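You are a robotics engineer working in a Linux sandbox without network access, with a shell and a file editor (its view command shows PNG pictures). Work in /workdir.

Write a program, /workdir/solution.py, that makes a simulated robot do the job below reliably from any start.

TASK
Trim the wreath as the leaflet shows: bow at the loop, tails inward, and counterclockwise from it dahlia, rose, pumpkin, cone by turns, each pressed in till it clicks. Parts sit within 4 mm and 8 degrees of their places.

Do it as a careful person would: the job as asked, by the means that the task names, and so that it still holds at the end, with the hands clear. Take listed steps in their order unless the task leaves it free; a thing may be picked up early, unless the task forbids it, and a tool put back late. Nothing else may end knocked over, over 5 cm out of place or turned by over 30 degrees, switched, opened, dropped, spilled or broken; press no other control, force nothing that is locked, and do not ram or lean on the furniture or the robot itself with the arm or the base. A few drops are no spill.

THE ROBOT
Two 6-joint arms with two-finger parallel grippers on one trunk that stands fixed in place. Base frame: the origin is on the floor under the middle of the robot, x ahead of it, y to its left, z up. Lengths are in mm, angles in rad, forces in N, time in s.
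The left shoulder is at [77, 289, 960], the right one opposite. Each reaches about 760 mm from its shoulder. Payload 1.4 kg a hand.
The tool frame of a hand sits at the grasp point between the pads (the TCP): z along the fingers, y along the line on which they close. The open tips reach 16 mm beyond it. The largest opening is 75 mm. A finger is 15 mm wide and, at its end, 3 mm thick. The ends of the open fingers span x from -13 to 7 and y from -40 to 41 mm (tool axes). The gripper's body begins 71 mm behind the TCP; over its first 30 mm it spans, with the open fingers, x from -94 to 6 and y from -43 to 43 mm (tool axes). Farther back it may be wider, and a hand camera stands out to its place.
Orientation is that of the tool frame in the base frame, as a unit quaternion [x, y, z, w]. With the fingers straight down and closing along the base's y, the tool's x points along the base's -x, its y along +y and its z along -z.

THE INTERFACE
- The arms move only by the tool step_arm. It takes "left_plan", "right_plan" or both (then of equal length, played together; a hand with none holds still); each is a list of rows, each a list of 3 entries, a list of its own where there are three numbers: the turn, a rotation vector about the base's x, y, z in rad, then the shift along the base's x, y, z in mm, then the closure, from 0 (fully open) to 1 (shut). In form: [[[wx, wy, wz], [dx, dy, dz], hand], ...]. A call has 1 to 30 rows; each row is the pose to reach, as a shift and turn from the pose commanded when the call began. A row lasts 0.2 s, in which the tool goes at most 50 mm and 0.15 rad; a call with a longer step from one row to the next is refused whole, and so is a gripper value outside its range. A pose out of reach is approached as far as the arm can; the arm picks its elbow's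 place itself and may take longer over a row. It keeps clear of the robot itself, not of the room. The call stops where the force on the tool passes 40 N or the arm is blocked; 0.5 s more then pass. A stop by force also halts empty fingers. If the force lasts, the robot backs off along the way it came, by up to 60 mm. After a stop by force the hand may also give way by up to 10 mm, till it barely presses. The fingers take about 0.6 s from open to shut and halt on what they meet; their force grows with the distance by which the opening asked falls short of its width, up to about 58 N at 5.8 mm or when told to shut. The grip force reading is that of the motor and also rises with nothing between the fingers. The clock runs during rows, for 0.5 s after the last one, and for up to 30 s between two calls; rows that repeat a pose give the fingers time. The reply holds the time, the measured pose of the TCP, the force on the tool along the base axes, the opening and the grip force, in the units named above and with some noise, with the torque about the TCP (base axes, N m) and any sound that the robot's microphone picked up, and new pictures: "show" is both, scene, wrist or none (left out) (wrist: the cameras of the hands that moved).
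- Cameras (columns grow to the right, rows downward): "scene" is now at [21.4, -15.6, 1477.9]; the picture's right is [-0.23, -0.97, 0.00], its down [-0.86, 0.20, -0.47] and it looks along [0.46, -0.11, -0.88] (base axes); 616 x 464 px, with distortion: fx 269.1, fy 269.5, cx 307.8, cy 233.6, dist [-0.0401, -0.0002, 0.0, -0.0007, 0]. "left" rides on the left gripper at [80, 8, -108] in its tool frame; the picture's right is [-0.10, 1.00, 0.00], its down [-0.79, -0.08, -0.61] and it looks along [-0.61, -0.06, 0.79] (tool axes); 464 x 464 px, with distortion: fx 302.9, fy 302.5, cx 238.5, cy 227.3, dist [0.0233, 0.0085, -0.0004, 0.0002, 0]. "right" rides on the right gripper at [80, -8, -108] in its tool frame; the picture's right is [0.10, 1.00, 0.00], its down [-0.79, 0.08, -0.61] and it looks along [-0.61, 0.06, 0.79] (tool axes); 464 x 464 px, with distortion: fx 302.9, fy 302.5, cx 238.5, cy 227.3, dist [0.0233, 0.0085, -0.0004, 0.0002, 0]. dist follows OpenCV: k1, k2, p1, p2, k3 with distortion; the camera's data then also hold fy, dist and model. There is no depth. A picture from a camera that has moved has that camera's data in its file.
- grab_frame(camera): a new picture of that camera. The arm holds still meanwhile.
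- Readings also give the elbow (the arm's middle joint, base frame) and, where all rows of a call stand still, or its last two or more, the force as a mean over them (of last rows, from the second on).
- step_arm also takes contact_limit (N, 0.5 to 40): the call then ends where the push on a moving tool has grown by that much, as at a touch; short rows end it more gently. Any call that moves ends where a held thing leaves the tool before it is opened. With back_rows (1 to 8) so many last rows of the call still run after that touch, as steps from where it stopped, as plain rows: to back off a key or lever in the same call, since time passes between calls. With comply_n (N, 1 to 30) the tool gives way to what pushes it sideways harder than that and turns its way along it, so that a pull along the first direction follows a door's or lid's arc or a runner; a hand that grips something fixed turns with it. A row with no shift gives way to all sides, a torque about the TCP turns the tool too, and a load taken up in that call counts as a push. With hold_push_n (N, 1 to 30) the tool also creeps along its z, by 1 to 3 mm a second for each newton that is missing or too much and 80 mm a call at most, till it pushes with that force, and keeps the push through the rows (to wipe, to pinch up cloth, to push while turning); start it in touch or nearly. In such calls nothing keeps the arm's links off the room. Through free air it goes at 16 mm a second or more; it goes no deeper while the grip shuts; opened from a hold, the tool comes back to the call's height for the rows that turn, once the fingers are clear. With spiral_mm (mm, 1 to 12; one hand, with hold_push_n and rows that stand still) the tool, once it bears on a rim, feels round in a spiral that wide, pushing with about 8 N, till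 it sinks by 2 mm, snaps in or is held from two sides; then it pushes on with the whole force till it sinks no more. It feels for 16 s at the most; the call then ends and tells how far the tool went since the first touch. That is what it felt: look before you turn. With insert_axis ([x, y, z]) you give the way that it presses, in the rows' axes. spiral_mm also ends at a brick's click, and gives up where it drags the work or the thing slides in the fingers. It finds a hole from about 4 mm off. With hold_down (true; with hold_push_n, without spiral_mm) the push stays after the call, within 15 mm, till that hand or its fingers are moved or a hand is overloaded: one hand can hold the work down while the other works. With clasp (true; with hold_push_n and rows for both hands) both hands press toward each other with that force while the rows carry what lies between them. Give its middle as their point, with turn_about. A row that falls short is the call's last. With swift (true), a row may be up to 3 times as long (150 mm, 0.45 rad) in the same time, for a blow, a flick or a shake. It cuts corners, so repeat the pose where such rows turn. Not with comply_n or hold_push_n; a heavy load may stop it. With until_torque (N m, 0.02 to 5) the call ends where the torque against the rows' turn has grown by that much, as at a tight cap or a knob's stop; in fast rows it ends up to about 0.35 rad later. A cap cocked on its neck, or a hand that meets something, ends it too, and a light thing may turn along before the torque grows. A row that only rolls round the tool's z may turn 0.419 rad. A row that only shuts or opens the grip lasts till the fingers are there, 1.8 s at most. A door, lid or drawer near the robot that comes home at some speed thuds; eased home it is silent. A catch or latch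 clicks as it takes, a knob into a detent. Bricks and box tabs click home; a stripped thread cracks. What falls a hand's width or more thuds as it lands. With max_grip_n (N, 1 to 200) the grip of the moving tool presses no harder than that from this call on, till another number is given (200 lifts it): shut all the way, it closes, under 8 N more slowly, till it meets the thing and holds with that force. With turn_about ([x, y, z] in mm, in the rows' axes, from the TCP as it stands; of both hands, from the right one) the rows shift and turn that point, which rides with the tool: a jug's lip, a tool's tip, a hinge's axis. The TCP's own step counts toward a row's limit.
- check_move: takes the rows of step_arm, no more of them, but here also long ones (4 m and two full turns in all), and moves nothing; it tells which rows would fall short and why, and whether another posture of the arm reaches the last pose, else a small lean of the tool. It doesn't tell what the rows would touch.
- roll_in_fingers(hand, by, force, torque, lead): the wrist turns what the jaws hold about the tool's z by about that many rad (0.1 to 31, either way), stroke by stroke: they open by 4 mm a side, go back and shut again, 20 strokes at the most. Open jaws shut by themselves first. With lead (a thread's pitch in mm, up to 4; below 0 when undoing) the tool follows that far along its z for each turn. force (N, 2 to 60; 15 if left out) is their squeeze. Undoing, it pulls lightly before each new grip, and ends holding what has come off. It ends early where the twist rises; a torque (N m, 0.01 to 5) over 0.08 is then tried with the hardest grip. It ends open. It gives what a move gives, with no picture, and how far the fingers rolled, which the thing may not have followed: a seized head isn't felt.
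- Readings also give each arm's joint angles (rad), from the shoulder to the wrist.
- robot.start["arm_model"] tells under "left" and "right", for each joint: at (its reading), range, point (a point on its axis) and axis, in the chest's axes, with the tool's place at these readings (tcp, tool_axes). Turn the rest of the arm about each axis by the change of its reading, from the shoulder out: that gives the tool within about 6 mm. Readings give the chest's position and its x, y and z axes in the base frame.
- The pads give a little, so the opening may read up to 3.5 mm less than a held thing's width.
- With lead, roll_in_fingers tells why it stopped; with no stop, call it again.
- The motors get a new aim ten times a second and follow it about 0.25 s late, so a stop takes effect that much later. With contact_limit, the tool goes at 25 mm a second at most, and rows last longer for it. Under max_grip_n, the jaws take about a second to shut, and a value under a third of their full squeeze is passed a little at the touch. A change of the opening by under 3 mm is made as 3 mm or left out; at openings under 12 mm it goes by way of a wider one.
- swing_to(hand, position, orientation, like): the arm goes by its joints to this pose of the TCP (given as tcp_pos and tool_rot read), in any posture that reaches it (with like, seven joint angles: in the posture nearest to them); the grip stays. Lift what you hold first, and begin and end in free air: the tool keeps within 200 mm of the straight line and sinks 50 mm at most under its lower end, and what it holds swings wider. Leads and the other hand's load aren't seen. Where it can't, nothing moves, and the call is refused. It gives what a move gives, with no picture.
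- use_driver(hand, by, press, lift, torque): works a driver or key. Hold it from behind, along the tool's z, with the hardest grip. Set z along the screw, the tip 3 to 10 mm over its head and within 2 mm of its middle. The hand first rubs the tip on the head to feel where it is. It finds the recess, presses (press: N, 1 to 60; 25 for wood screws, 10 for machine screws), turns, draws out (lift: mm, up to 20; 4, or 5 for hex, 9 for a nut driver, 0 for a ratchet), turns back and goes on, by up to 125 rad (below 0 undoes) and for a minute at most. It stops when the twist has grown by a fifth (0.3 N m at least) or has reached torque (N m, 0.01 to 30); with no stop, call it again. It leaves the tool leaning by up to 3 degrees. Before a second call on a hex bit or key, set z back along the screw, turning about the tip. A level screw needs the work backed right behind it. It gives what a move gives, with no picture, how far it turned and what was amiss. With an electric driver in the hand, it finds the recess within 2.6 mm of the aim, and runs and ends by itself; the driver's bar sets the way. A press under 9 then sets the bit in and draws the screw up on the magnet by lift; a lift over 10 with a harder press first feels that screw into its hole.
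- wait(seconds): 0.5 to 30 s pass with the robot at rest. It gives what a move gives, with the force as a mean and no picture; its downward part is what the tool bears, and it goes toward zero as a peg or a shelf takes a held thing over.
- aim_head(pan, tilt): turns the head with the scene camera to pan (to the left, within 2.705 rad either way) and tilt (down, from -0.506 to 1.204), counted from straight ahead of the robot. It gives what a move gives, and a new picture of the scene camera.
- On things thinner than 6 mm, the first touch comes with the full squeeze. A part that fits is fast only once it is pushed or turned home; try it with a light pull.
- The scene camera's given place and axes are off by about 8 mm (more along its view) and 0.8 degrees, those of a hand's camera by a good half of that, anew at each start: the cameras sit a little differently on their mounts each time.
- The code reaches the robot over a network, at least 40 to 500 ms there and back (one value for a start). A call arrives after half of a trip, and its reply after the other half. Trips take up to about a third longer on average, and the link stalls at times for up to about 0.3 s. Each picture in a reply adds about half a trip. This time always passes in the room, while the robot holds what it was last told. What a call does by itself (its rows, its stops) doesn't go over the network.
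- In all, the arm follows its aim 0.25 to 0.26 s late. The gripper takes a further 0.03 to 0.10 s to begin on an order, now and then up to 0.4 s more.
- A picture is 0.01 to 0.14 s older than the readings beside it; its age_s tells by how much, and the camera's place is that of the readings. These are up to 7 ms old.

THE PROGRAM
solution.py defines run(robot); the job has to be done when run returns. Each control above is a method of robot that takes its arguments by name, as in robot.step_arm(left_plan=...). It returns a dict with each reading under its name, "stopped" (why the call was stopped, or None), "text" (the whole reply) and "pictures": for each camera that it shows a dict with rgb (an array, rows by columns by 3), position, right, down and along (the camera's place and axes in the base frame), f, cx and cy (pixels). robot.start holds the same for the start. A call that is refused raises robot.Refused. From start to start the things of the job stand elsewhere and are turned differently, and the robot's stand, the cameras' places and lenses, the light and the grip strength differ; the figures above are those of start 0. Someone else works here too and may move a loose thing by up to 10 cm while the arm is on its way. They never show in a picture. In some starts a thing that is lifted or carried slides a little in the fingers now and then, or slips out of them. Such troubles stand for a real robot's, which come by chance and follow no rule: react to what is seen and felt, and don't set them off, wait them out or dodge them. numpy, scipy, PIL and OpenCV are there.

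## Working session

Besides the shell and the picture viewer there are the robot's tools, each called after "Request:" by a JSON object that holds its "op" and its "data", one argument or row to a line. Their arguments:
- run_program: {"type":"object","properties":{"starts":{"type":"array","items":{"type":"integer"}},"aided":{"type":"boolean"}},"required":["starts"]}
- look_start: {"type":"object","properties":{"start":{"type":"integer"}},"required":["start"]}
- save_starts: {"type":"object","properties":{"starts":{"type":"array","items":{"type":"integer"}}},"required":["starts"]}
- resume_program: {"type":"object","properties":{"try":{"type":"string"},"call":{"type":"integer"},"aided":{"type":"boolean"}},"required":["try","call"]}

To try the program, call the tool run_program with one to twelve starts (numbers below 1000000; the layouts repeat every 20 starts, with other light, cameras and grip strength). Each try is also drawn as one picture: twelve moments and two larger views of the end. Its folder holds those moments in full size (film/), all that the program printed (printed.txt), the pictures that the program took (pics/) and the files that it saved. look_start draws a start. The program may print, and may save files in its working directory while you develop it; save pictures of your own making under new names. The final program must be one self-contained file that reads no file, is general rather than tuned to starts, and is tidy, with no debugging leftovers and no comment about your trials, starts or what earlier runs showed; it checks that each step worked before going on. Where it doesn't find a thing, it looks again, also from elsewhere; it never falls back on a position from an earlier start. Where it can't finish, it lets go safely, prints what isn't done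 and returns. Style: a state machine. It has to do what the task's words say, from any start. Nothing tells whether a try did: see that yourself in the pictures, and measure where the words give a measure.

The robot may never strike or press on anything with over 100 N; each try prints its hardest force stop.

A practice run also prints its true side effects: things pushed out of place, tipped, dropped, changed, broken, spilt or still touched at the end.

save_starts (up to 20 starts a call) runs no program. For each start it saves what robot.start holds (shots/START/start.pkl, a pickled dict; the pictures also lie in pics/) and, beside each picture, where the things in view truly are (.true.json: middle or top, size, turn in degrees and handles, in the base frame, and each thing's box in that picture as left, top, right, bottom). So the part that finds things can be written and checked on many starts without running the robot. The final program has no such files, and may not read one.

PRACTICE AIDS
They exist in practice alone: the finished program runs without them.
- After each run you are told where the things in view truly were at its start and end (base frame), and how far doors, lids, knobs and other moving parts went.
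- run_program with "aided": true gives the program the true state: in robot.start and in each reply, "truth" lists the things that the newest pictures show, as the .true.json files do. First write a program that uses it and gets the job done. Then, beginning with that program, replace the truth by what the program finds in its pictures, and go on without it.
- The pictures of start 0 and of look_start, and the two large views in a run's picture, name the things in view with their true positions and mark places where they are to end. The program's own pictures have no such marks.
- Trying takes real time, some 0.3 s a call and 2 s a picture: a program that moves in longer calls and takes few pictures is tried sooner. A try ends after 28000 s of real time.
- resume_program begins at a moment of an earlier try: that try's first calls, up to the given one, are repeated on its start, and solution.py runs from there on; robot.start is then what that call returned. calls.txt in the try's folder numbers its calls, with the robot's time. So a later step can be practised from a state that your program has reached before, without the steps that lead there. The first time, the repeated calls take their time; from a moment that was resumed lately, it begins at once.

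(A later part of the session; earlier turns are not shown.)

Request:
{"op": "run_program", "data": {
  "starts": [3,13,14,10,1,8],
  "aided": true
}}

```text
start 3: the program ran to its end; ended at 2225 s after 1059 calls; force stops 0; side effects: none; picture: runs/021_start3/film.png
truly, at the start (base frame, mm): wreath ring middle [431.0, 20.0, 749.0], turned -90.0 degrees; dahlia pick middle [343.0, -342.0, 754.0], turned 83.0 degrees; rose pick middle [317.0, 412.0, 751.0], turned -111.0 degrees; cone pick middle [210.0, 319.0, 760.0], turned -146.0 degrees; dahlia pick middle [569.0, 294.0, 762.0], turned 12.0 degrees; rose pick middle [427.0, 416.0, 764.0], turned 178.0 degrees; pumpkin pick middle [343.0, -153.0, 762.0], turned 131.0 degrees; cone pick middle [275.0, -215.0, 781.0], turned -90.0 degrees; dahlia pick middle [564.0, -220.0, 752.0], turned -65.0 degrees; rose pick middle [438.0, 256.0, 770.0], turned -90.0 degrees; pumpkin pick middle [211.0, 262.0, 762.0], turned 103.0 degrees; cone pick middle [557.0, 412.0, 759.0], turned 16.0 degrees; dahlia pick middle [253.0, -389.0, 762.0], turned 53.0 degrees; rose pick middle [358.0, 256.0, 770.0], turned -90.0 degrees; cone pick middle [435.0, -295.0, 781.0], turned -90.0 degrees; ribbon bow middle [366.0, -425.0, 753.0], turned -27.0 degrees
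truly, at the end (base frame, mm): wreath ring middle [422.0, 19.0, 749.0], turned -91.0 degrees; dahlia pick middle [261.0, -4.0, 766.0], turned -113.0 degrees; rose pick middle [324.0, 112.0, 768.0], turned 25.0 degrees; pumpkin pick middle [307.0, -88.0, 774.0], turned -135.0 degrees; cone pick middle [285.0, 42.0, 779.0], turned 125.0 degrees; dahlia pick middle [354.0, 154.0, 766.0], turned 49.0 degrees; rose pick middle [435.0, -92.0, 768.0], turned 52.0 degrees; pumpkin pick middle [450.0, 152.0, 774.0], turned 66.0 degrees; cone pick middle [358.0, -91.0, 779.0], turned -55.0 degrees; dahlia pick middle [526.0, 90.0, 766.0], turned -25.0 degrees; rose pick middle [300.0, -40.0, 768.0], turned -167.0 degrees; pumpkin pick middle [279.0, 92.0, 774.0], turned 108.0 degrees; cone pick middle [402.0, 137.0, 779.0], turned 138.0 degrees; dahlia pick middle [396.0, -123.0, 766.0], turned 155.0 degrees; rose pick middle [479.0, 107.0, 768.0], turned -169.0 degrees; pumpkin pick middle [489.0, -93.0, 774.0], turned 47.0 degrees
Setback: the fingers missed the rose.
Setback: no rose is where one seemed to be.
Setback: no rose is where one seemed to be.
Setback: the rose is no longer there.
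Setback: the rose is no longer there.
Setback: the rose is no longer there.
Setback: the way to the pumpkin is blocked.
Setback: the fingers missed the pumpkin.
Setback: the cone didn't find its hole.
Setback: no bow is where one seemed to be.
17 of 17 parts have clicked home.

start 13: the program ran to its end; ended at 2122 s after 1072 calls; force stops 0; side effects: none; picture: runs/021_start13/film.png
truly, at the start (base frame, mm): wreath ring middle [531.0, -30.0, 749.0], turned -90.0 degrees; dahlia pick middle [534.0, -381.0, 762.0], turned 63.0 degrees; rose pick middle [336.0, 280.0, 764.0], turned 167.0 degrees; pumpkin pick middle [679.0, -481.0, 758.0], turned -83.0 degrees; cone pick middle [389.0, 349.0, 760.0], turned -64.0 degrees; dahlia pick middle [536.0, 284.0, 768.0], turned -90.0 degrees; rose pick middle [666.0, 194.0, 764.0], turned -18.0 degrees; pumpkin pick middle [435.0, -431.0, 758.0], turned 102.0 degrees; cone pick middle [375.0, -265.0, 781.0], turned -90.0 degrees; dahlia pick middle [696.0, -310.0, 762.0], turned -140.0 degrees; rose pick middle [746.0, 263.0, 764.0], turned 129.0 degrees; pumpkin pick middle [450.0, 353.0, 758.0], turned -159.0 degrees; cone pick middle [606.0, 329.0, 763.0], turned 112.0 degrees; dahlia pick middle [376.0, -346.0, 768.0], turned -90.0 degrees; rose pick middle [458.0, 206.0, 770.0], turned -90.0 degrees; pumpkin pick middle [573.0, -214.0, 758.0], turned 18.0 degrees
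truly, at the end (base frame, mm): wreath ring middle [526.0, -33.0, 749.0], turned -90.0 degrees; dahlia pick middle [503.0, -176.0, 766.0], turned 133.0 degrees; rose pick middle [576.0, 58.0, 768.0], turned 73.0 degrees; pumpkin pick middle [414.0, -143.0, 774.0], turned 89.0 degrees; cone pick middle [607.0, -94.0, 779.0], turned -90.0 degrees; dahlia pick middle [453.0, 98.0, 766.0], turned -172.0 degrees; rose pick middle [425.0, 58.0, 768.0], turned 30.0 degrees; pumpkin pick middle [595.0, -143.0, 774.0], turned 121.0 degrees; cone pick middle [464.0, -144.0, 779.0], turned 179.0 degrees; dahlia pick middle [626.0, 39.0, 766.0], turned -120.0 degrees; rose pick middle [542.0, -145.0, 769.0], turned 73.0 degrees; pumpkin pick middle [381.0, 36.0, 774.0], turned 33.0 degrees; cone pick middle [388.0, -14.0, 779.0], turned 163.0 degrees; dahlia pick middle [365.0, -58.0, 766.0], turned 53.0 degrees; rose pick middle [405.0, -95.0, 768.0], turned -163.0 degrees; pumpkin pick middle [551.0, 101.0, 774.0], turned 31.0 degrees
Setback: the right hand didn't get through.
Setback: no rose is where one seemed to be.
Setback: no rose is where one seemed to be.
Setback: the hands met.
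Setback: the hands met.
Setback: the cone has slid in the fingers.
Setback: the hands met.
Not done: the rose at hole 14 didn't click.
16 of 17 parts have clicked home.

start 14: the program ran to its end; ended at 2487 s after 1223 calls; force stops 0; side effects: none; picture: runs/021_start14/film.png
truly, at the start (base frame, mm): wreath ring middle [434.0, 60.0, 749.0], turned -89.0 degrees; dahlia pick middle [250.0, -315.0, 762.0], turned 89.0 degrees; pumpkin pick middle [435.0, -165.0, 776.0], turned -90.0 degrees; cone pick middle [253.0, 461.0, 760.0], turned 85.0 degrees; rose pick middle [607.0, 326.0, 764.0], turned 79.0 degrees; pumpkin pick middle [223.0, -278.0, 762.0], turned -91.0 degrees; cone pick middle [275.0, -165.0, 781.0], turned -90.0 degrees; dahlia pick middle [545.0, -295.0, 762.0], turned -118.0 degrees; rose pick middle [438.0, 306.0, 770.0], turned -90.0 degrees; pumpkin pick middle [209.0, 277.0, 758.0], turned -112.0 degrees; dahlia pick middle [620.0, -151.0, 762.0], turned 91.0 degrees; rose pick middle [342.0, 432.0, 764.0], turned 0.0 degrees; pumpkin pick middle [430.0, -425.0, 758.0], turned -72.0 degrees; cone pick middle [346.0, -297.0, 762.0], turned -63.0 degrees; ribbon bow middle [320.0, -402.0, 753.0], turned -6.0 degrees
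truly, at the end (base frame, mm): wreath ring middle [430.0, 65.0, 749.0], turned -89.0 degrees; dahlia pick middle [410.0, -79.0, 766.0], turned -115.0 degrees; rose pick middle [486.0, 156.0, 768.0], turned -127.0 degrees; pumpkin pick middle [319.0, -45.0, 774.0], turned -67.0 degrees; cone pick middle [293.0, 83.0, 779.0], turned 40.0 degrees; dahlia pick middle [360.0, 197.0, 766.0], turned -42.0 degrees; rose pick middle [331.0, 156.0, 768.0], turned -18.0 degrees; pumpkin pick middle [455.0, 199.0, 774.0], turned -54.0 degrees; cone pick middle [369.0, -47.0, 779.0], turned 138.0 degrees; dahlia pick middle [270.0, 40.0, 766.0], turned 57.0 degrees; rose pick middle [309.0, 1.0, 768.0], turned 169.0 degrees; pumpkin pick middle [285.0, 133.0, 774.0], turned 31.0 degrees; cone pick middle [407.0, 182.0, 779.0], turned -118.0 degrees; dahlia pick middle [529.0, 140.0, 766.0], turned 111.0 degrees; rose pick middle [453.0, -45.0, 768.0], turned -89.0 degrees; pumpkin pick middle [430.0, -425.0, 758.0], turned -72.0 degrees
Setback: the pumpkin is out of reach.
Setback: the way to the pumpkin is blocked.
Setback: the pumpkin is out of reach.
Setback: the right hand didn't get through.
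Setback: the right hand didn't get through.
Setback: the right hand didn't get through.
Setback: the pumpkin is out of reach.
Setback: the pumpkin is out of reach.
Setback: the pumpkin is out of reach.
Setback: the pumpkin is out of reach.
Setback: the pumpkin is out of reach.
Setback: the pumpkin is out of reach.
Setback: the pumpkin is out of reach.
Setback: the pumpkin is out of reach.
Setback: the pumpkin is out of reach.
Setback: the pumpkin is out of reach.
Setback: the pumpkin is out of reach.
Setback: the left hand didn't get through.
Setback: the left hand didn't get through.
Setback: the left hand didn't get through.
Setback: the right hand didn't get through.
Setback: the right hand didn't get through.
Setback: the right hand didn't get through.
Setback: the right hand didn't get through.
Setback: the right hand didn't get through.
Setback: the right hand didn't get through.
Setback: the ring's holes aren't where they were.
Setback: the ring's holes aren't where they were.
Setback: the ring's holes aren't where they were.
Setback: the ring's holes aren't where they were.
Not done: the pumpkin at hole 15 isn't in.
16 of 17 parts have clicked home.

start 10: the program ran to its end; ended at 1990 s after 888 calls; force stops 0; side effects: none; picture: runs/021_start10/film.png
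truly, at the start (base frame, mm): wreath ring middle [506.0, -42.0, 749.0], turned -88.0 degrees; rose pick middle [322.0, 365.0, 764.0], turned -105.0 degrees; pumpkin pick middle [461.0, -464.0, 758.0], turned -178.0 degrees; cone pick middle [401.0, 374.0, 759.0], turned 113.0 degrees; dahlia pick middle [555.0, 333.0, 753.0], turned -51.0 degrees; rose pick middle [336.0, 278.0, 764.0], turned -111.0 degrees; pumpkin pick middle [455.0, -265.0, 776.0], turned -90.0 degrees; cone pick middle [375.0, -265.0, 781.0], turned -90.0 degrees; dahlia pick middle [383.0, -458.0, 762.0], turned -130.0 degrees; rose pick middle [538.0, 206.0, 770.0], turned -90.0 degrees; pumpkin pick middle [321.0, 198.0, 762.0], turned 122.0 degrees; cone pick middle [615.0, 285.0, 781.0], turned -90.0 degrees; dahlia pick middle [329.0, -355.0, 762.0], turned 1.0 degrees; rose pick middle [710.0, 293.0, 764.0], turned 159.0 degrees; pumpkin pick middle [656.0, -452.0, 758.0], turned -127.0 degrees; cone pick middle [557.0, -394.0, 759.0], turned -83.0 degrees
truly, at the end (base frame, mm): wreath ring middle [502.0, -44.0, 749.0], turned -89.0 degrees; dahlia pick middle [481.0, -186.0, 766.0], turned 129.0 degrees; rose pick middle [524.0, -157.0, 768.0], turned -172.0 degrees; pumpkin pick middle [573.0, -152.0, 774.0], turned 173.0 degrees; cone pick middle [477.0, 74.0, 779.0], turned 145.0 degrees; dahlia pick middle [601.0, 30.0, 766.0], turned -141.0 degrees; rose pick middle [554.0, 46.0, 768.0], turned 163.0 degrees; pumpkin pick middle [391.0, -155.0, 774.0], turned 0.0 degrees; cone pick middle [442.0, -156.0, 779.0], turned -60.0 degrees; dahlia pick middle [343.0, -71.0, 766.0], turned -17.0 degrees; rose pick middle [382.0, -108.0, 768.0], turned -162.0 degrees; pumpkin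 pick middle [525.0, 91.0, 774.0], turned -118.0 degrees; cone pick middle [364.0, -27.0, 779.0], turned 168.0 degrees; dahlia pick middle [429.0, 89.0, 766.0], turned 27.0 degrees; rose pick middle [399.0, 44.0, 768.0], turned 65.0 degrees; pumpkin pick middle [356.0, 23.0, 774.0], turned 90.0 degrees
Setback: the cone is out of reach.
Setback: the cone is out of reach.
Setback: the cone is out of reach.
Setback: the cone is out of reach.
Setback: the cone is out of reach.
Setback: the cone is out of reach.
Setback: the cone is out of reach.
Setback: the cone is out of reach.
Setback: the cone is out of reach.
Setback: the cone is out of reach.
Setback: the cone is out of reach.
Setback: the cone is out of reach.
Setback: the cone is out of reach.
Setback: the cone is out of reach.
Setback: the cone is out of reach.
Not done: the cone at hole 16 isn't in.
16 of 17 parts have clicked home.

start 1: the program ran to its end; ended at 2591 s after 1312 calls; force stops 0; side effects: none; picture: runs/021_start1/film.png
truly, at the start (base frame, mm): wreath ring middle [473.0, 35.0, 749.0], turned -91.0 degrees; dahlia pick middle [452.0, -461.0, 762.0], turned 33.0 degrees; rose pick middle [655.0, 252.0, 764.0], turned -177.0 degrees; pumpkin pick middle [684.0, -238.0, 758.0], turned -134.0 degrees; cone pick middle [261.0, 351.0, 760.0], turned -163.0 degrees; dahlia pick middle [448.0, 416.0, 762.0], turned 9.0 degrees; rose pick middle [568.0, 256.0, 770.0], turned -90.0 degrees; pumpkin pick middle [405.0, -215.0, 776.0], turned -90.0 degrees; cone pick middle [259.0, -227.0, 760.0], turned -134.0 degrees; pumpkin pick middle [271.0, 296.0, 758.0], turned 92.0 degrees; cone pick middle [731.0, 348.0, 760.0], turned -8.0 degrees; dahlia pick middle [280.0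, -338.0, 762.0], turned -32.0 degrees; rose pick middle [408.0, 256.0, 770.0], turned -90.0 degrees; pumpkin pick middle [607.0, -393.0, 758.0], turned -148.0 degrees; cone pick middle [718.0, -367.0, 759.0], turned -161.0 degrees; ribbon bow middle [378.0, -345.0, 760.0], turned -159.0 degrees
truly, at the end (base frame, mm): wreath ring middle [470.0, 31.0, 749.0], turned -91.0 degrees; dahlia pick middle [444.0, -109.0, 766.0], turned 99.0 degrees; rose pick middle [377.0, 122.0, 768.0], turned -126.0 degrees; pumpkin pick middle [327.0, 104.0, 774.0], turned 159.0 degrees; cone pick middle [450.0, 150.0, 779.0], turned 135.0 degrees; dahlia pick middle [403.0, 166.0, 766.0], turned -30.0 degrees; rose pick middle [528.0, 121.0, 768.0], turned -141.0 degrees; pumpkin pick middle [355.0, -75.0, 774.0], turned -69.0 degrees; cone pick middle [333.0, 54.0, 779.0], turned -68.0 degrees; dahlia pick middle [570.0, 103.0, 766.0], turned 135.0 degrees; rose pick middle [488.0, -78.0, 768.0], turned -56.0 degrees; pumpkin pick middle [498.0, 165.0, 774.0], turned -5.0 degrees; cone pick middle [549.0, -31.0, 779.0], turned -176.0 degrees; dahlia pick middle [307.0, 9.0, 766.0], turned 170.0 degrees; rose pick middle [346.0, -28.0, 768.0], turned 168.0 degrees; pumpkin pick middle [537.0, -80.0, 774.0], turned 119.0 degrees
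Setback: no rose is where one seemed to be.
Setback: the rose is no longer there.
Setback: the pumpkin has slid in the fingers.
Setback: the cone didn't find its hole.
Setback: the cone didn't find its hole.
Setback: the cone didn't find its hole.
Setback: the cone didn't find its hole.
Setback: the cone didn't find its hole.
Setback: the cone didn't find its hole.
Setback: the cone didn't find its hole.
Setback: the way to the cone is blocked.
Setback: no bow is where one seemed to be.
17 of 17 parts have clicked home.

start 8: the program ran to its end; ended at 2566 s after 1297 calls; force stops 2, the hardest at 56 N; side effects: none; picture: runs/021_start8/film.png
truly, at the start (base frame, mm): wreath ring middle [498.0, -66.0, 749.0], turned -87.0 degrees; dahlia pick middle [274.0, -294.0, 762.0], turned -12.0 degrees; rose pick middle [437.0, 309.0, 764.0], turned 147.0 degrees; pumpkin pick middle [485.0, -315.0, 776.0], turned -90.0 degrees; cone pick middle [305.0, 302.0, 759.0], turned 71.0 degrees; dahlia pick middle [571.0, 278.0, 753.0], turned -75.0 degrees; rose pick middle [644.0, 179.0, 764.0], turned 54.0 degrees; pumpkin pick middle [405.0, -315.0, 776.0], turned -90.0 degrees; cone pick middle [365.0, -484.0, 760.0], turned 23.0 degrees; dahlia pick middle [485.0, -442.0, 754.0], turned 81.0 degrees; rose pick middle [488.0, 156.0, 770.0], turned -90.0 degrees; pumpkin pick middle [325.0, 155.0, 776.0], turned -90.0 degrees; cone pick middle [709.0, 228.0, 760.0], turned -96.0 degrees; dahlia pick middle [276.0, -393.0, 762.0], turned -40.0 degrees; rose pick middle [408.0, 156.0, 770.0], turned -90.0 degrees; pumpkin pick middle [602.0, -260.0, 762.0], turned 114.0 degrees
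truly, at the end (base frame, mm): wreath ring middle [489.0, -67.0, 749.0], turned -89.0 degrees; dahlia pick middle [468.0, -209.0, 766.0], turned 88.0 degrees; rose pick middle [364.0, -127.0, 768.0], turned 38.0 degrees; pumpkin pick middle [560.0, -176.0, 774.0], turned -94.0 degrees; cone pick middle [352.0, -49.0, 779.0], turned 89.0 degrees; dahlia pick middle [417.0, 63.0, 766.0], turned -129.0 degrees; rose pick middle [392.0, 24.0, 768.0], turned -55.0 degrees; pumpkin pick middle [379.0, -178.0, 774.0], turned -156.0 degrees; cone pick middle [571.0, -127.0, 779.0], turned 171.0 degrees; dahlia pick middle [588.0, 6.0, 766.0], turned -165.0 degrees; rose pick middle [544.0, 23.0, 768.0], turned -151.0 degrees; pumpkin pick middle [513.0, 67.0, 774.0], turned -179.0 degrees; cone pick middle [465.0, 50.0, 779.0], turned -129.0 degrees; dahlia pick middle [330.0, -93.0, 766.0], turned 28.0 degrees; rose pick middle [510.0, -175.0, 768.0], turned -37.0 degrees; pumpkin pick middle [344.0, 1.0, 774.0], turned -170.0 degrees
Setback: the pumpkin has slid in the fingers.
Setback: the cone didn't find its hole.
Setback: the cone didn't find its hole.
Setback: the cone didn't find its hole.
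Setback: the cone didn't find its hole.
Setback: the right hand didn't get through.
Setback: the right hand didn't get to its rest.
Setback: the way to the bow is blocked.
Setback: the bow has slipped out of the fingers.
17 of 17 parts have clicked home.
```

```bash
cd /workdir; python3 dev/sum.py 021 | cut -c1-420
```

```text
021_start1 done 17 pecks 13113111111115111 | choose #1309 t 2585.80 cpu 323 mb 618 09:09:24
   #158 dahlia r(601,-285) t0/0 s443 Gr0.57/698 I(84,1) h1 c0.70 sl0.4 {#196 stopped in row 3 (right hand): the arm was blocked; the commanded pose is now the measured} SET p1 F16.25 dahlia r(575,104) t0/0 s558 TAMP DONE F20.47
   #296 rose l(658,358) t74/66 s-522 <no rose is where one seemed to be  #298>
   #303 rose l(663,316) t64/66 s1575 Gl1.78/-12 <the rose is no longer there  #310>
   #481 pumpkin r(686,-237) t60/57 s1618 Gr1.89/1092 I(54,1) h7 c0.12 sl2.2 <the pumpkin has slid in the fingers  #502> I(67,1) h7 c0.30 sl0.4 DONE p1 F21.00
   #567 cone r(722,-364) t83/96 s2300 Gr2.68/1639 I(38,3) I(115,1) h12 c1.65 sl1.3 <the cone didn't find its hole  #589> I(55,2) h12 c1.95 sl0.7 <the cone didn't find its hole  #641> I(62,1) h12 c2.13 sl1.2 <the cone didn't find its hole  #692> I(58,2) h16 c2.24 sl0.8 <the cone didn't find its hole  #747> I(59,2) h16 c2.24 sl1.6 <the cone didn't find its hole  #805> I(59,2) h12 c2.34 sl0.5 <the cone didn't find its h
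   #1018 cone r(263,-233) t95/96 s2435 Gr1.32/1389 {#1028 right hand out of reach, approached as far as the arm can: row 3 (row 3: the arm would mee} {#1029 right hand out of reach, approached as far as the arm can: row 1 (row 1: the arm would mee} {#1030 right hand out of reach, approached as far as the arm can: row 1 (row 1: the arm would mee} <the way to the cone is blocked  #1024>
   #1099 cone l(258,356) t94/95 s2276 Gl1.23/1148 I(111,1) PASS1.38 I(65,1) PASS0.20 I(73,1) h4 c0.10 sl0.6 DONE p1 F16.70
   #1206 bow r(384,-362) t2/None s3723 Gr2.22/3538 I(56,1) PASS2.99 I(93,0) PASS1.58 I(68,0) h0 c0.78 sl0.6 SET p1 F18.55 bow r(576,31) t11/None s2362 <no bow is where one seemed to be  #1276>
021_start10 done 16 pecks 1112112112111621 | choose #885 t 1984.30 cpu 288 mb 593 08:49:38
   #305 rose l(318,377) t0/0 s1555 Gl0.62/909 I(92,1) h14 c0.67 sl0.1 {#340 heard: snap', 'stopped in row 3 (left hand): the arm was blocked; the commanded pose is no} DONE p1 F17.61
   #558 cone r(553,-380) t83/0 s2037 Grinf <the cone is out of reach  #564>
   #565 cone l(407,390) t85/84 s2685 Gl1.18/1248 I(97,1) PASS1.41 I(57,1) PASS0.24 I(80,1) h4 c0.14 sl0.2 DONE p6 F14.74
   #696 cone r(553,-380) t84/0 s2050 Grinf <the cone is out of reach  #702>
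   #703 cone r(553,-380) t84/0 s2055 Grinf <the cone is out of reach  #709>
   #710 cone r(553,-380) t84/0 s2065 Grinf <the cone is out of reach  #717>
   #718 cone r(553,-380) t84/0 s2032 Grinf <the cone is out of reach  #724>
   #725 cone r(553,-380) t84/0 s2053 Grinf <the cone is out of reach  #731>
   #732 cone r(553,-380) t83/0 s2019 Grinf <the cone is out of reach  #738>
   #739 cone r(553,-380) t84/0 s2051 Grinf <the cone is out of reach  #745>
   #746 cone r(553,-379) t84/0 s2031 Grinf <the cone is out of reach  #752>
   #753 cone r(553,-380) t84/0 s2067 Grinf <the cone is out of reach  #760>
   #761 cone r(553,-380) t84/0 s2076 Grinf <the cone is out of reach  #767>
   #768 cone r(553,-380) t84/0 s2062 Grinf <the cone is out of reach  #774>
   #775 cone r(553,-380) t84/0 s2002 Grinf <the cone is out of reach  #781>
   #782 cone r(553,-380) t84/0 s2035 Grinf <the cone is out of reach  #788>
   #789 cone r(553,-380) t83/0 s1988 Grinf <the cone is out of reach  #795>
   #796 bow r(682,-291) t3/None s3870 Gr2.94/1343 I(41,0) PASS2.56 I(42,0) PASS1.18 I(74,0) h0 c0.67 sl0.6 SET p1 F21.00 bow r(612,-26) t0/None s3759 TAMP DONE F14.93
021_start13 done 16 pecks 211112111241211111 | choose #1069 t 2116.00 cpu 293 mb 588 08:56:13
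   #43 <the right hand didn't get through  #44>
   #157 dahlia r(700,-314) t0/0 s920 Gr1.34/884 I(80,1) h1 c1.14 sl0.1 SET p1 F21.00 dahlia r(635,38) t0/0 s614 TAMP DONE F15.80
   #318 rose l(840,113) t70/0 s859 <no rose is where one seemed to be  #320>
   #331 rose l(886,138) t48/0 s499 <no rose is where one seemed to be  #333>
   #344 rose l(754,262) t0/0 s1685 Gl0.97/683 I(83,1) h14 c0.63 sl0.6 {#379 stopped in row 3 (left hand): the arm was blocked; the commanded pose is now the measured } SET p1 F14.02 rose l(554,-145) t0/0 s1292 TAMP SILENT F29.00 rose r(554,-146) t0/0 s1353 TAMP SILENT F29.00 rose r(554,-146) t0/0 s1413 TAMP SILENT F29.00
   #486 pumpkin r(577,-214) t59/59 s1189 Gr1.63/1189 I(51,2) PASS1.24 <the hands met  #504> I(53,2) PASS1.37 <the hands met  #523> I(56,1) PASS1.05 I(50,1) h3 c0.17 sl0.4 DONE p2 F21.00
   #687 cone r(379,-268) t0/0 s1856 Gr0.05/1805 I(59,1) h12 c0.02 sl5.8 <the cone has slid in the fingers  #709> I(59,1) h12 c0.01 sl0.9 DONE p2 F17.00
   #903 bow r(546,-486) t25/None s1875 Gr3.52/744 I(65,1) PASS2.21 <the hands met  #921> I(69,1) PASS2.49 I(63,0) h0 c0.88 sl0.5 SET p1 F17.00 bow l(636,-27) t25/None s4345 Gr3.02/4614 I(58,0) h0 c1.11 sl3.1 SET p1 F17.00 bow r(642,-36) t0/None s3239 TAMP {#1024 stopped in row 3 (right hand): the arm was blocked (hand on something outside); the comman} SILENT F11.39 bow r(642,-36) t0/None s3630 TAMP {#1044 stopped in
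021_start14 done 16 pecks 1113111281811113 | choose #1221 t 2483.40 cpu 531 mb 615 09:06:20
   #152 dahlia l(633,406) t0/0 s886 Gl0.33/523 I(87,1) h5 c0.82 sl0.5 SET p3 F16.49 dahlia l(366,203) t0/0 s595 TAMP DONE F21.00
   #352 pumpkin r(439,-156) t0/0 s1704 Gr0.20/1597 I(74,1) h11 c0.07 sl0.7 DONE p8 F21.00
   #422 pumpkin r(429,-415) t59/57 s1581 Grinf <the pumpkin is out of reach  #432>
   #433 pumpkin l(211,289) t58/57 s1186 Gl1.36/1093 {#443 left hand out of reach, approached as far as the arm can: row 3 (row 3: the arm would meet} {#444 left hand out of reach, approached as far as the arm can: row 1 (row 1: the arm would meet} {#445 left hand out of reach, approached as far as the arm can: row 1 (row 1: the arm would meet} <the way to the pumpkin is blocked  #439>
   #499 pumpkin r(429,-416) t59/57 s1579 Grinf <the pumpkin is out of reach  #509>
   #510 pumpkin l(211,289) t58/57 s1192 Gl1.62/1057 I(45,1) PASS0.22 <the right hand didn't get through  #528> I(44,1) PASS0.19 <the right hand didn't get through  #539> I(45,1) PASS0.23 <the right hand didn't get through  #550> I(42,1) LAY_DOWN#561
   #567 pumpkin l(424,82) t58/57 s1825 Gl0.69/1080 I(68,1) h7 c0.50 sl0.1 DONE p8 F17.00
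   #624 pumpkin r(429,-416) t58/57 s1586 Grinf <the pumpkin is out of reach  #634>
   #635 pumpkin r(429,-416) t58/57 s1587 Grinf <the pumpkin is out of reach  #645>
   #646 pumpkin r(429,-416) t58/57 s1602 Grinf <the pumpkin is out of reach  #656>
   #657 pumpkin r(429,-415) t59/57 s1566 Grinf <the pumpkin is out of reach  #667>
   #668 pumpkin r(429,-415) t59/57 s1594 Grinf <the pumpkin is out of reach  #678>
   #679 pumpkin r(429,-416) t59/57 s1594 Grinf <the pumpkin is out of reach  #689>
   #690 pumpkin r(429,-416) t59/57 s1581 Grinf <the pumpkin is out of reach  #700>
   #701 pumpkin r(429,-415) t60/57 s1569 Grinf <the pumpkin is out of reach  #711>
   #712 pumpkin r(429,-416) t59/57 s1570 Grinf <the pumpkin is out of reach  #722>
   #723 pumpkin r(429,-416) t58/57 s1606 Grinf <the pumpkin is out of reach  #733>
   #734 pumpkin r(429,-416) t57/57 s1598 Grinf <the pumpkin is out of reach  #744>
   #745 cone r(345,-292) t96/0 s2265 Gr1.31/671 I(89,1) PASS1.42 <the left hand didn't get through  #763> I(94,1) PASS1.42 <the left hand didn't get through  #774> I(92,1) PASS1.45 <the left hand didn't get through  #785> I(94,1) LAY_DOWN#796
   #875 cone l(420,84) t82/0 s2384 Gl1.09/1243 I(85,1) PASS1.34 <the right hand didn't get through  #893> I(110,1) PASS1.42 <the right hand didn't get through  #904> I(110,1) PASS1.40 <the right hand didn't get through  #915> I(104,1) LAY_DOWN#926
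   #964 cone l(429,72) t90/0 s2474 Gl1.11/1122 I(104,1) PASS1.35 I(30,2) I(43,2) PASS0.05 I(73,1) h16 c0.03 sl0.3 DONE p1 F11.85
   #1033 bow r(325,-384) t25/None s2431 Gr2.56/2839 I(46,1) PASS2.43 I(79,0) PASS1.08 I(65,0) h0 c1.12 sl0.4 <the right hand didn't get through  #1085> {#1093 right hand out of reach, approached as far as the arm can: row 1 (row 1: the arm can't tak} I(46,0) h0 c1.01 sl0.2 {#1105 right hand out of reach, approached as far as the arm can: row 7 (row 7: the arm can't tak} <the right hand didn't get through  #1101> I(72
   #1135 bow l(403,77) t34/None s3667 Gl1.01/2674 I(59,0) h0 c0.35 sl0.5 unseen <the ring's holes aren't where they were  #1157> I(49,0) h0 c0.31 sl0.8 unseen <the ring's holes aren't where they were  #1167> I(43,0) h0 c0.23 sl0.6 unseen <the ring's holes aren't where they were  #1177> I(52,0) h0 c0.22 sl0.3 unseen <the ring's holes aren't where they were  #1187> I(43,0) h0 c0.20 sl0.2 DONE p3 F13.00
   #1221 <BOARD MOVED [6.7 7.4 0. ] #1221>
021_start3 done 17 pecks 91111111112111212 | choose #1056 t 2219.60 cpu 329 mb 621 09:00:29
   #41 dahlia r(255,-386) t0/0 s822 Gr0.25/687 I(74,1) h13 c0.16 sl1.1 DONE p10 F13.00
   #179 dahlia r(575,-218) t61/59 s957 Gr1.44/488 I(71,1) PASS1.56 I(29,3) I(73,2) PASS0.48 I(83,1) h1 c0.45 sl0.2 {#247 heard: snap', 'stopped in row 3 (right hand): the arm was blocked; the commanded pose is n} DONE p1 F16.54
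   #287 rose l(430,424) t0/0 s1384 Gl0.11/962 <the fingers missed the rose  #293>
   #337 rose l(199,355) t0/159 s-233 <no rose is where one seemed to be  #339>
   #381 rose l(696,36) t95/0 s428 <no rose is where one seemed to be  #383>
   #392 rose l(368,386) t155/159 s411 Gl1.82/-179 <the rose is no longer there  #398>
   #402 rose l(368,386) t156/159 s481 Gl2.16/-657 <the rose is no longer there  #409>
   #413 rose l(367,386) t156/159 s446 Gl2.44/-165 <the rose is no longer there  #420>
   #472 pumpkin r(534,-448) t59/57 s1780 Gr1.91/1334 I(54,1) PASS1.53 I(47,1) PASS0.31 I(88,1) h11 c0.12 sl0.8 DONE p1 F21.00
   #539 pumpkin l(213,265) t136/136 s2101 Gl2.52/1024 {#549 left hand out of reach, approached as far as the arm can: row 5 (row 5: the arm would meet} {#550 left hand out of reach, approached as far as the arm can: row 1 (row 1: the arm would meet} {#551 left hand out of reach, approached as far as the arm can: row 1 (row 1: the arm would meet} <the way to the pumpkin is blocked  #545>
   #610 pumpkin r(609,-273) t66/66 s2002 Gr1.26/1474 I(96,1) PASS0.92 <the fingers missed the pumpkin  #627> I(102,1) PASS1.55 I(31,1) PASS0.24 I(84,1) h15 c0.23 sl0.2 DONE p2 F17.43
   #878 cone l(216,318) t93/96 s1624 Gl1.42/728 I(74,1) h8 c0.35 sl1.1 <the cone didn't find its hole  #897> I(77,1) h8 c0.61 sl0.6 DONE p1 F21.00
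   #972 bow r(373,-412) t25/None s2850 Gr2.28/2579 I(83,1) PASS1.70 I(75,1) h0 c1.24 sl1.1 SET p2 F21.00 bow l(532,24) t6/None s2726 <no bow is where one seemed to be  #1024>
021_start8 done 17 pecks 11141113212111211 | choose #1294 t 2560.20 cpu 317 mb 597 09:07:33
   #117 dahlia r(486,-443) t59/58 s906 Gr1.92/295 I(85,1) h1 c0.93 sl0.5 SET p1 F17.00 dahlia r(590,15) t0/0 s639 TAMP DONE F17.37
   #167 dahlia l(570,291) t69/60 s1019 Gl1.65/388 I(77,1) PASS1.42 I(28,2) PASS0.40 I(75,1) h5 c0.34 sl0.9 DONE p4 F17.00
   #358 rose l(401,161) t0/0 s1224 Gl0.54/845 I(68,1) h14 c0.48 sl0.3 {#401 stopped in row 3 (left hand): the arm was blocked; the commanded pose is now the measured } SET p3 F15.45 rose l(514,-173) t0/0 s1440 TAMP DONE F17.00
   #469 pumpkin r(402,-310) t0/0 s1939 Gr0.20/1543 I(64,1) h11 c0.10 sl2.1 <the pumpkin has slid in the fingers  #490> I(67,1) h11 c0.14 sl1.9 DONE p1 F21.00
   #621 cone r(638,-448) t83/95 s1810 Gr1.42/1809 I(58,2) h16 c2.20 sl1.0 <the cone didn't find its hole  #639> I(57,2) h16 c2.23 sl0.4 <the cone didn't find its hole  #697> I(46,3) I(108,1) h16 c2.30 sl1.9 <the cone didn't find its hole  #753> I(64,2) h16 c2.44 sl0.9 <the cone didn't find its hole  #810> I(63,2) PASS1.40 I(50,1) LAY_DOWN#882
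   #888 cone l(697,234) t95/95 s2012 Gl1.28/1830 I(61,2) PASS1.46 I(75,1) PASS0.14 I(70,1) h4 c0.01 sl0.7 DONE p1 F13.00
   #996 cone r(472,-96) t82/0 s2456 Gr1.40/1245 I(102,1) PASS1.31 I(59,2) PASS0.27 I(72,1) h12 c0.08 sl0.8 DONE p2 F17.00
   #1073 cone r(366,-484) t96/95 s2316 Gr1.63/68 I(101,1) PASS1.41 I(48,1) PASS0.11 I(63,1) h16 c0.03 sl0.5 DONE p1 F16.72
   #1142 bow r(458,-525) t25/None s1645 Gr4.53/2131 {#1155 stopped in row 7 (right hand): the force on the tool passed its limit at 48 N (the reading} {#1156 stopped in row 7 (right hand): the arm was blocked (hand on something outside); the comman} <the right hand didn't get through  #1155> {#1158 stopped in row 7 (right hand): the force on the tool passed its limit at 56 N (the reading} {#1159 stopped in row 6 (rig
   #1161 bow r(482,-536) t24/None s2697 Gr5.97/2291 <the way to the bow is blocked  #1168>
   #1176 bow r(493,-536) t24/None s2741 Gr6.70/1928 I(34,1) PASS1.23 {#1205 stopped in row 1 (left hand): the held thing left the tool; the commanded pose is now the } <the bow has slipped out of the fingers  #1195>
   #1207 {#1209 heard: thud} bow l(525,293) t32/None s2466 Gl2.58/1517 I(81,1) PASS2.58 I(47,0) PASS1.24 I(59,0) h0 c0.92 sl0.5 SET p1 F16.72 bow l(596,-62) t1/None s3901 TAMP DONE F13.97
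```

```bash
cd /workdir && sed -n '/== insert #36/,/== choose/p' runs/021_start13/dev.txt | cut -c1-200 | sed -n '8,95p'
```

```text
   #369 l  4 [ -0.9  -2.3 -66.4] -> [ 542.6 -151.9  827.4] F [-0.7 -0.8 -0.4] w 41.3 57.5 t 712.3 
   #370 l  3 [  0.5   2.3 -11.5] -> [ 542.7 -150.7  814.2] F [-1.2 -0.5  0.4] w 41.3 57.7 t 713.6 
   #371 l  2 [0.9 1.6 1.7] -> [ 543.7 -149.3  813.7] F [ 0.2  0.1 -1.1] w 41.3 57.9 t 714.7 
   #372 l  8 [-12.7  12.  -34.8] -> [ 542.7 -148.5  803.7] F [-1.3  0.3  1.4] w 41.3 57.6 t 717.1 
PECK [-0.7  0.   1.3] [-1.5  1.2 -8.7] surface 0.00 [-1.3  0.3  1.4]
   #373 l  5 [ 11.9 -10.7  18.5] -> [ 541.9 -150.   799.3] F [-3.   2.   2.2] w 41.3 58.0 t 718.9 
   #374 l  8 [-17.   15.8 -40.7] -> [ 542.3 -148.9  797.5] F [ 0.3 -0.4  5.2] w 41.3 57.9 t 721.2 
PRESS 5.00 [ -1.7   0.1 -14.9] [ 0.3 -0.4  5.2] give 9.42
   #375 l  4 [ -7.1   6.4 -15.5] -> [ 542.2 -148.8  795.9] F [-1.2  1.1  6.3] w 41.3 58.0 t 722.8 
PRESS 6.80 [ -2.5   0.  -16.5] [-1.2  1.1  6.3] give 9.42
   #376 l  3 [ -7.2   6.1 -14.7] -> [ 542.2 -149.6  794.9] F [-1.2  2.2 11. ] w 41.3 57.8 t 724.1 
PRESS 8.61 [ -2.4  -0.6 -17.4] [-1.2  2.2 11. ] give 9.42
   #377 l  3 [ -7.    6.1 -14.1] -> [ 542.4 -149.1  794. ] F [-0.6  1.7 10.1] w 41.3 57.7 t 725.5 
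PRESS 10.41 [ -2.9  -0.4 -18.3] [-0.6  1.7 10.1] give 9.42
   #378 l  3 [ -7.4   6.8 -13.1] -> [ 541.1 -150.4  792.9] F [-2.1  1.3 12.7] w 41.3 58.0 t 726.9 
PRESS 12.22 [ -3.7  -0.8 -19.3] [-2.1  1.3 12.7] give 9.42
   #379 l  3 [ -7.9   6.4 -12.8] -> [ 544.1 -151.9  800.5] F [ 0.7  0.  -0.7] w 41.3 57.7 t 728.7 ['stopped in row 3 (left hand): the arm was blocked; the commanded pose is now the measured one']
PRESS 14.02 [ -1.   -4.  -11.9] [ 0.7  0.  -0.7] give 9.42
   #380 l  2 [-0.1  3.3 -2.1] -> [ 544.4 -151.3  799.5] F [-0.1 -0.1  1.2] w 41.3 57.7 t 729.9 
SET 14 pecks 1 room 8.41 tip [  0.4  -2.5 -13. ]
   #381 l  2 [0. 0. 0.] -> [ 543.4 -150.   797.6] F [-0.6 -0.2  0.4] w 50.3 0.0 t 731.2 
   #382 l  5 [ 0.2  0.7 75. ] -> [ 539.6 -145.3  859.1] F [-1.1  0.9  0.5] w 50.3 0.0 t 733.0 
   #383 l  2 [0. 0. 0.] -> [ 540.2 -145.4  861.9] F [ 0.3 -0.7 -0.1] w 74.9 0.1 t 734.4 
== examine #383 t 734.40 cpu 107 mb 213 08:22:00
   #384 l  24 [-46.4   8.8  25.4] -> [ 496.2 -136.2  889.2] F [-0.1 -1.5  0.2] w 74.9 0.1 t 740.2 
   #385 grab_frame {'camera': 'left'}
   #386 l  18 [24.8 42.5 -9.7] -> [517.7 -94.5 876.2] F [-1.5  1.5 -0.7] w 74.9 0.0 t 745.1 
   #387 grab_frame {'camera': 'left'}
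EXAMINE rose left [ 553.5 -145.3  783.4] tilt 0.01 score 1292.33 head 0.83 stem 34.38 true ([546.0, -143.0, 769.0], 0, 65.0)
== press_home #387 t 745.10 cpu 108 mb 213 08:22:13
TAMP right [ 553.5 -145.3  793.4] z [ 3.3  0.9 -9.4]
   #388 l  15 [-32.2 395.3 389.4] -> [ 487.1  296.6 1268.1] F [-0.9  0.3 -0.8] w 74.9 0.1 t 750.0 
   #389 r  2 [0. 0. 0.] -> [ 486.2 -298.4 1262.7] F [ 1.   0.3 -0.3] w 14.0 0.0 t 751.5 
   #390 r  12 [  62.8  155.1 -412.5] -> [ 547.7 -144.2  849.5] F [-1.4  1.3 -0.3] w 14.0 0.0 t 754.7 
   #391 r  4 [  1.    2.1 -29.8] -> [ 550.6 -142.6  823.3] F [ 0.6 -0.2  0.2] w 14.0 0.1 t 756.2 
   #392 r  2 [-1.9  0.5 -8.6] -> [ 548.9 -141.3  815.3] F [ 0.   0.  -0.3] w 14.0 0.1 t 757.4 
   #393 r  2 [-0.2 -0.8 -0.6] -> [ 548.4 -142.4  813.7] F [-1.1 -1.2 -0.4] w 14.0 0.0 t 758.6 
   #394 r  4 [ -4.   -1.4 -14.2] -> [ 548.7 -141.7  807. ] F [-0.5  0.1  2.4] w 14.0 0.0 t 760.1 
   #395 r  3 [ 0.9 -0.1 -9.1] -> [ 549.2 -142.1  806.1] F [-1.3 -0.7  5. ] w 14.0 0.4 t 761.5 
PRESS 5.00 [ 0.2  0.9 -1.6] [-1.3 -0.7  5. ] give 3.39
   #396 r  3 [ -3.3  -0.9 -14.1] -> [ 550.3 -141.8  805.2] F [-2.9 -1.1  9. ] w 14.0 0.2 t 762.8 
PRESS 9.00 [ 1.6  0.2 -2.5] [-2.9 -1.1  9. ] give 3.39
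   #397 r  3 [ -2.5  -1.9 -14.1] -> [ 552.1 -142.3  803.9] F [-4.  -0.8 11.7] w 14.0 0.1 t 764.2 
PRESS 13.00 [ 3.5 -0.3 -3.7] [-4.  -0.8 11.7] give 3.39
   #398 r  3 [ -3.1  -2.1 -14.6] -> [ 552.7 -143.   802.6] F [-5.7 -0.7 17.2] w 14.0 0.2 t 765.5 
PRESS 17.00 [ 4.1 -1.2 -4.9] [-5.7 -0.7 17.2] give 3.39
   #399 r  3 [ -4.2  -2.1 -14.2] -> [ 553.1 -143.9  801.7] F [-6.5 -1.1 21. ] w 14.0 0.3 t 766.9 
PRESS 21.00 [ 4.6 -2.2 -5.7] [-6.5 -1.1 21. ] give 3.39
   #400 r  2 [ -5.1  -2.5 -13.6] -> [ 553.3 -143.8  800.8] F [-7.7 -1.5 24.5] w 14.0 0.1 t 768.0 
PRESS 25.00 [ 4.8 -2.2 -6.5] [-7.7 -1.5 24.5] give 3.39
   #401 r  2 [ -5.5  -1.5 -13.5] -> [ 553.4 -143.6  799.8] F [-8.1 -1.2 29.4] w 14.0 0.0 t 769.1 
PRESS 29.00 [ 4.9 -2.2 -7.4] [-8.1 -1.2 29.4] give 3.39
   #402 r  7 [ 27.5  12.2 113.4] -> [ 545.9 -143.1  809.6] F [-1.2 -0.5 -0.2] w 14.0 0.1 t 771.3 
SILENT 14
   #403 r  3 [-0.   0.  40.8] -> [ 548.2 -142.5  852.3] F [-0.1  0.8 -1. ] w 14.0 0.0 t 772.7 
   #404 r  2 [0. 0. 0.] -> [ 548.6 -142.1  854.9] F [ 0.6  0.7 -0.8] w 74.9 0.0 t 774.2 
== examine #404 t 774.20 cpu 108 mb 213 08:22:49
   #405 r  10 [-46.1  14.6  12.3] -> [ 503.  -128.6  869.1] F [ 1.3  0.8 -0.4] w 74.9 0.0 t 777.4 
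   #406 grab_frame {'camera': 'right'}
   #407 r  17 [ 20.9 -61.4   1.6] -> [ 523.1 -188.   873.2] F [-0.1  0.  -0.5] w 74.9 0.1 t 782.0 
   #408 grab_frame {'camera': 'right'}
EXAMINE rose right [ 554.5 -145.9  782.7] tilt 0.02 score 1353.18 head 0.62 stem 34.46 true ([547.0, -143.0, 769.0], 0, 68.0)
== press_home #408 t 782.00 cpu 109 mb 213 08:22:59
TAMP right [ 554.5 -145.9  792.7] z [ 3.3  0.9 -9.4]
   #409 r  2 [0. 0. 0.] -> [ 523.2 -187.9  873.2] F [ 0.3  0.2 -0.3] w 14.0 0.0 t 784.5 
   #410 r  9 [ 27.   43.5 -23. ] -> [ 550.7 -146.4  850.3] F [ 0.1 -0.8 -0.5] w 14.0 0.0 t 787.1 
   #411 r  4 [ -1.    3.7 -31.2] -> [ 551.1 -141.5  821.5] F [-0.2 -0.2  0.2] w 14.0 0.0 t 788.6 
   #412 r  2 [-1.4 -1.2 -7.4] -> [ 548.5 -142.3  813.2] F [0.  0.3 0.7] w 14.0 0.0 t 789.8 
   #413 r  2 [ 1.3 -0.6  0.9] -> [ 549.  -142.4  813. ] F [-0.1  0.1  0.5] w 14.0 0.0 t 790.9 
   #414 r  4 [ -4.1  -1.4 -14.2] -> [ 548.8 -142.7  806.5] F [-0.3  0.2  2.5] w 14.0 0.2 t 792.5 
   #415 r  3 [ 0.2 -0.3 -8.8] -> [ 548.8 -142.7  805.7] F [-3.1 -1.   5. ] w 14.0 0.0 t 793.9 
PRESS 5.00 [-0.9 -0.1 -1.3] [-3.1 -1.   5. ] give 3.39
   #416 r  3 [ -3.2  -1.3 -13.9] -> [ 550.5 -143.3  804.4] F [-4.1 -1.4  8.8] w 14.0 0.0 t 795.4 
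PRESS 9.00 [ 0.8 -0.8 -2.5] [-4.1 -1.4  8.8] give 3.39
   #417 r  3 [ -2.5  -1.9 -14.5] -> [ 551.8 -143.8  803.4] F [-3.4 -0.5 12.5] w 14.0 0.2 t 796.7 
PRESS 13.00 [ 2.2 -1.3 -3.5] [-3.4 -0.5 12.5] give 3.39
   #418 r  3 [ -3.1  -1.9 -14.2] -> [ 552.3 -144.5  802.4] F [-6.3 -2.  18.1] w 14.0 0.1 t 798.0 
PRESS 17.00 [ 2.6 -2.1 -4.5] [-6.3 -2.  18.1] give 3.39
   #419 r  2 [ -3.7  -1.9 -13.9] -> [ 552.7 -144.5  801.4] F [-6.  -1.  21.9] w 14.0 0.1 t 799.2 
PRESS 21.00 [ 3.  -2.2 -5.4] [-6.  -1.  21.9] give 3.39
   #420 r  2 [ -4.5  -1.5 -13.8] -> [ 552.9 -144.4  800.9] F [-7.3 -1.4 26.8] w 14.0 0.0 t 800.4 
PRESS 25.00 [ 3.3 -2.1 -5.9] [-7.3 -1.4 26.8] give 3.39
   #421 r  2 [ -5.3  -1.5 -13.2] -> [ 552.6 -144.1  799.5] F [-9.2 -1.3 28.7] w 14.0 0.0 t 801.5 
PRESS 29.00 [ 2.9 -2.  -7.3] [-9.2 -1.3 28.7] give 3.39
   #422 r  7 [ 26.   11.4 112.4] -> [ 546.4 -144.2  812.1] F [ 0.1 -0.2 -0.8] w 14.0 0.0 t 803.7 
SILENT 14
   #423 r  3 [-0.1  0.4 38.3] -> [ 547.3 -143.4  850.9] F [ 0.3 -0.8 -0.7] w 14.0 0.1 t 805.0 
   #424 r  2 [0. 0. 0.] -> [ 547.  -143.4  850.8] F [0.2 0.6 0.2] w 74.9 0.1 t 806.6 
```

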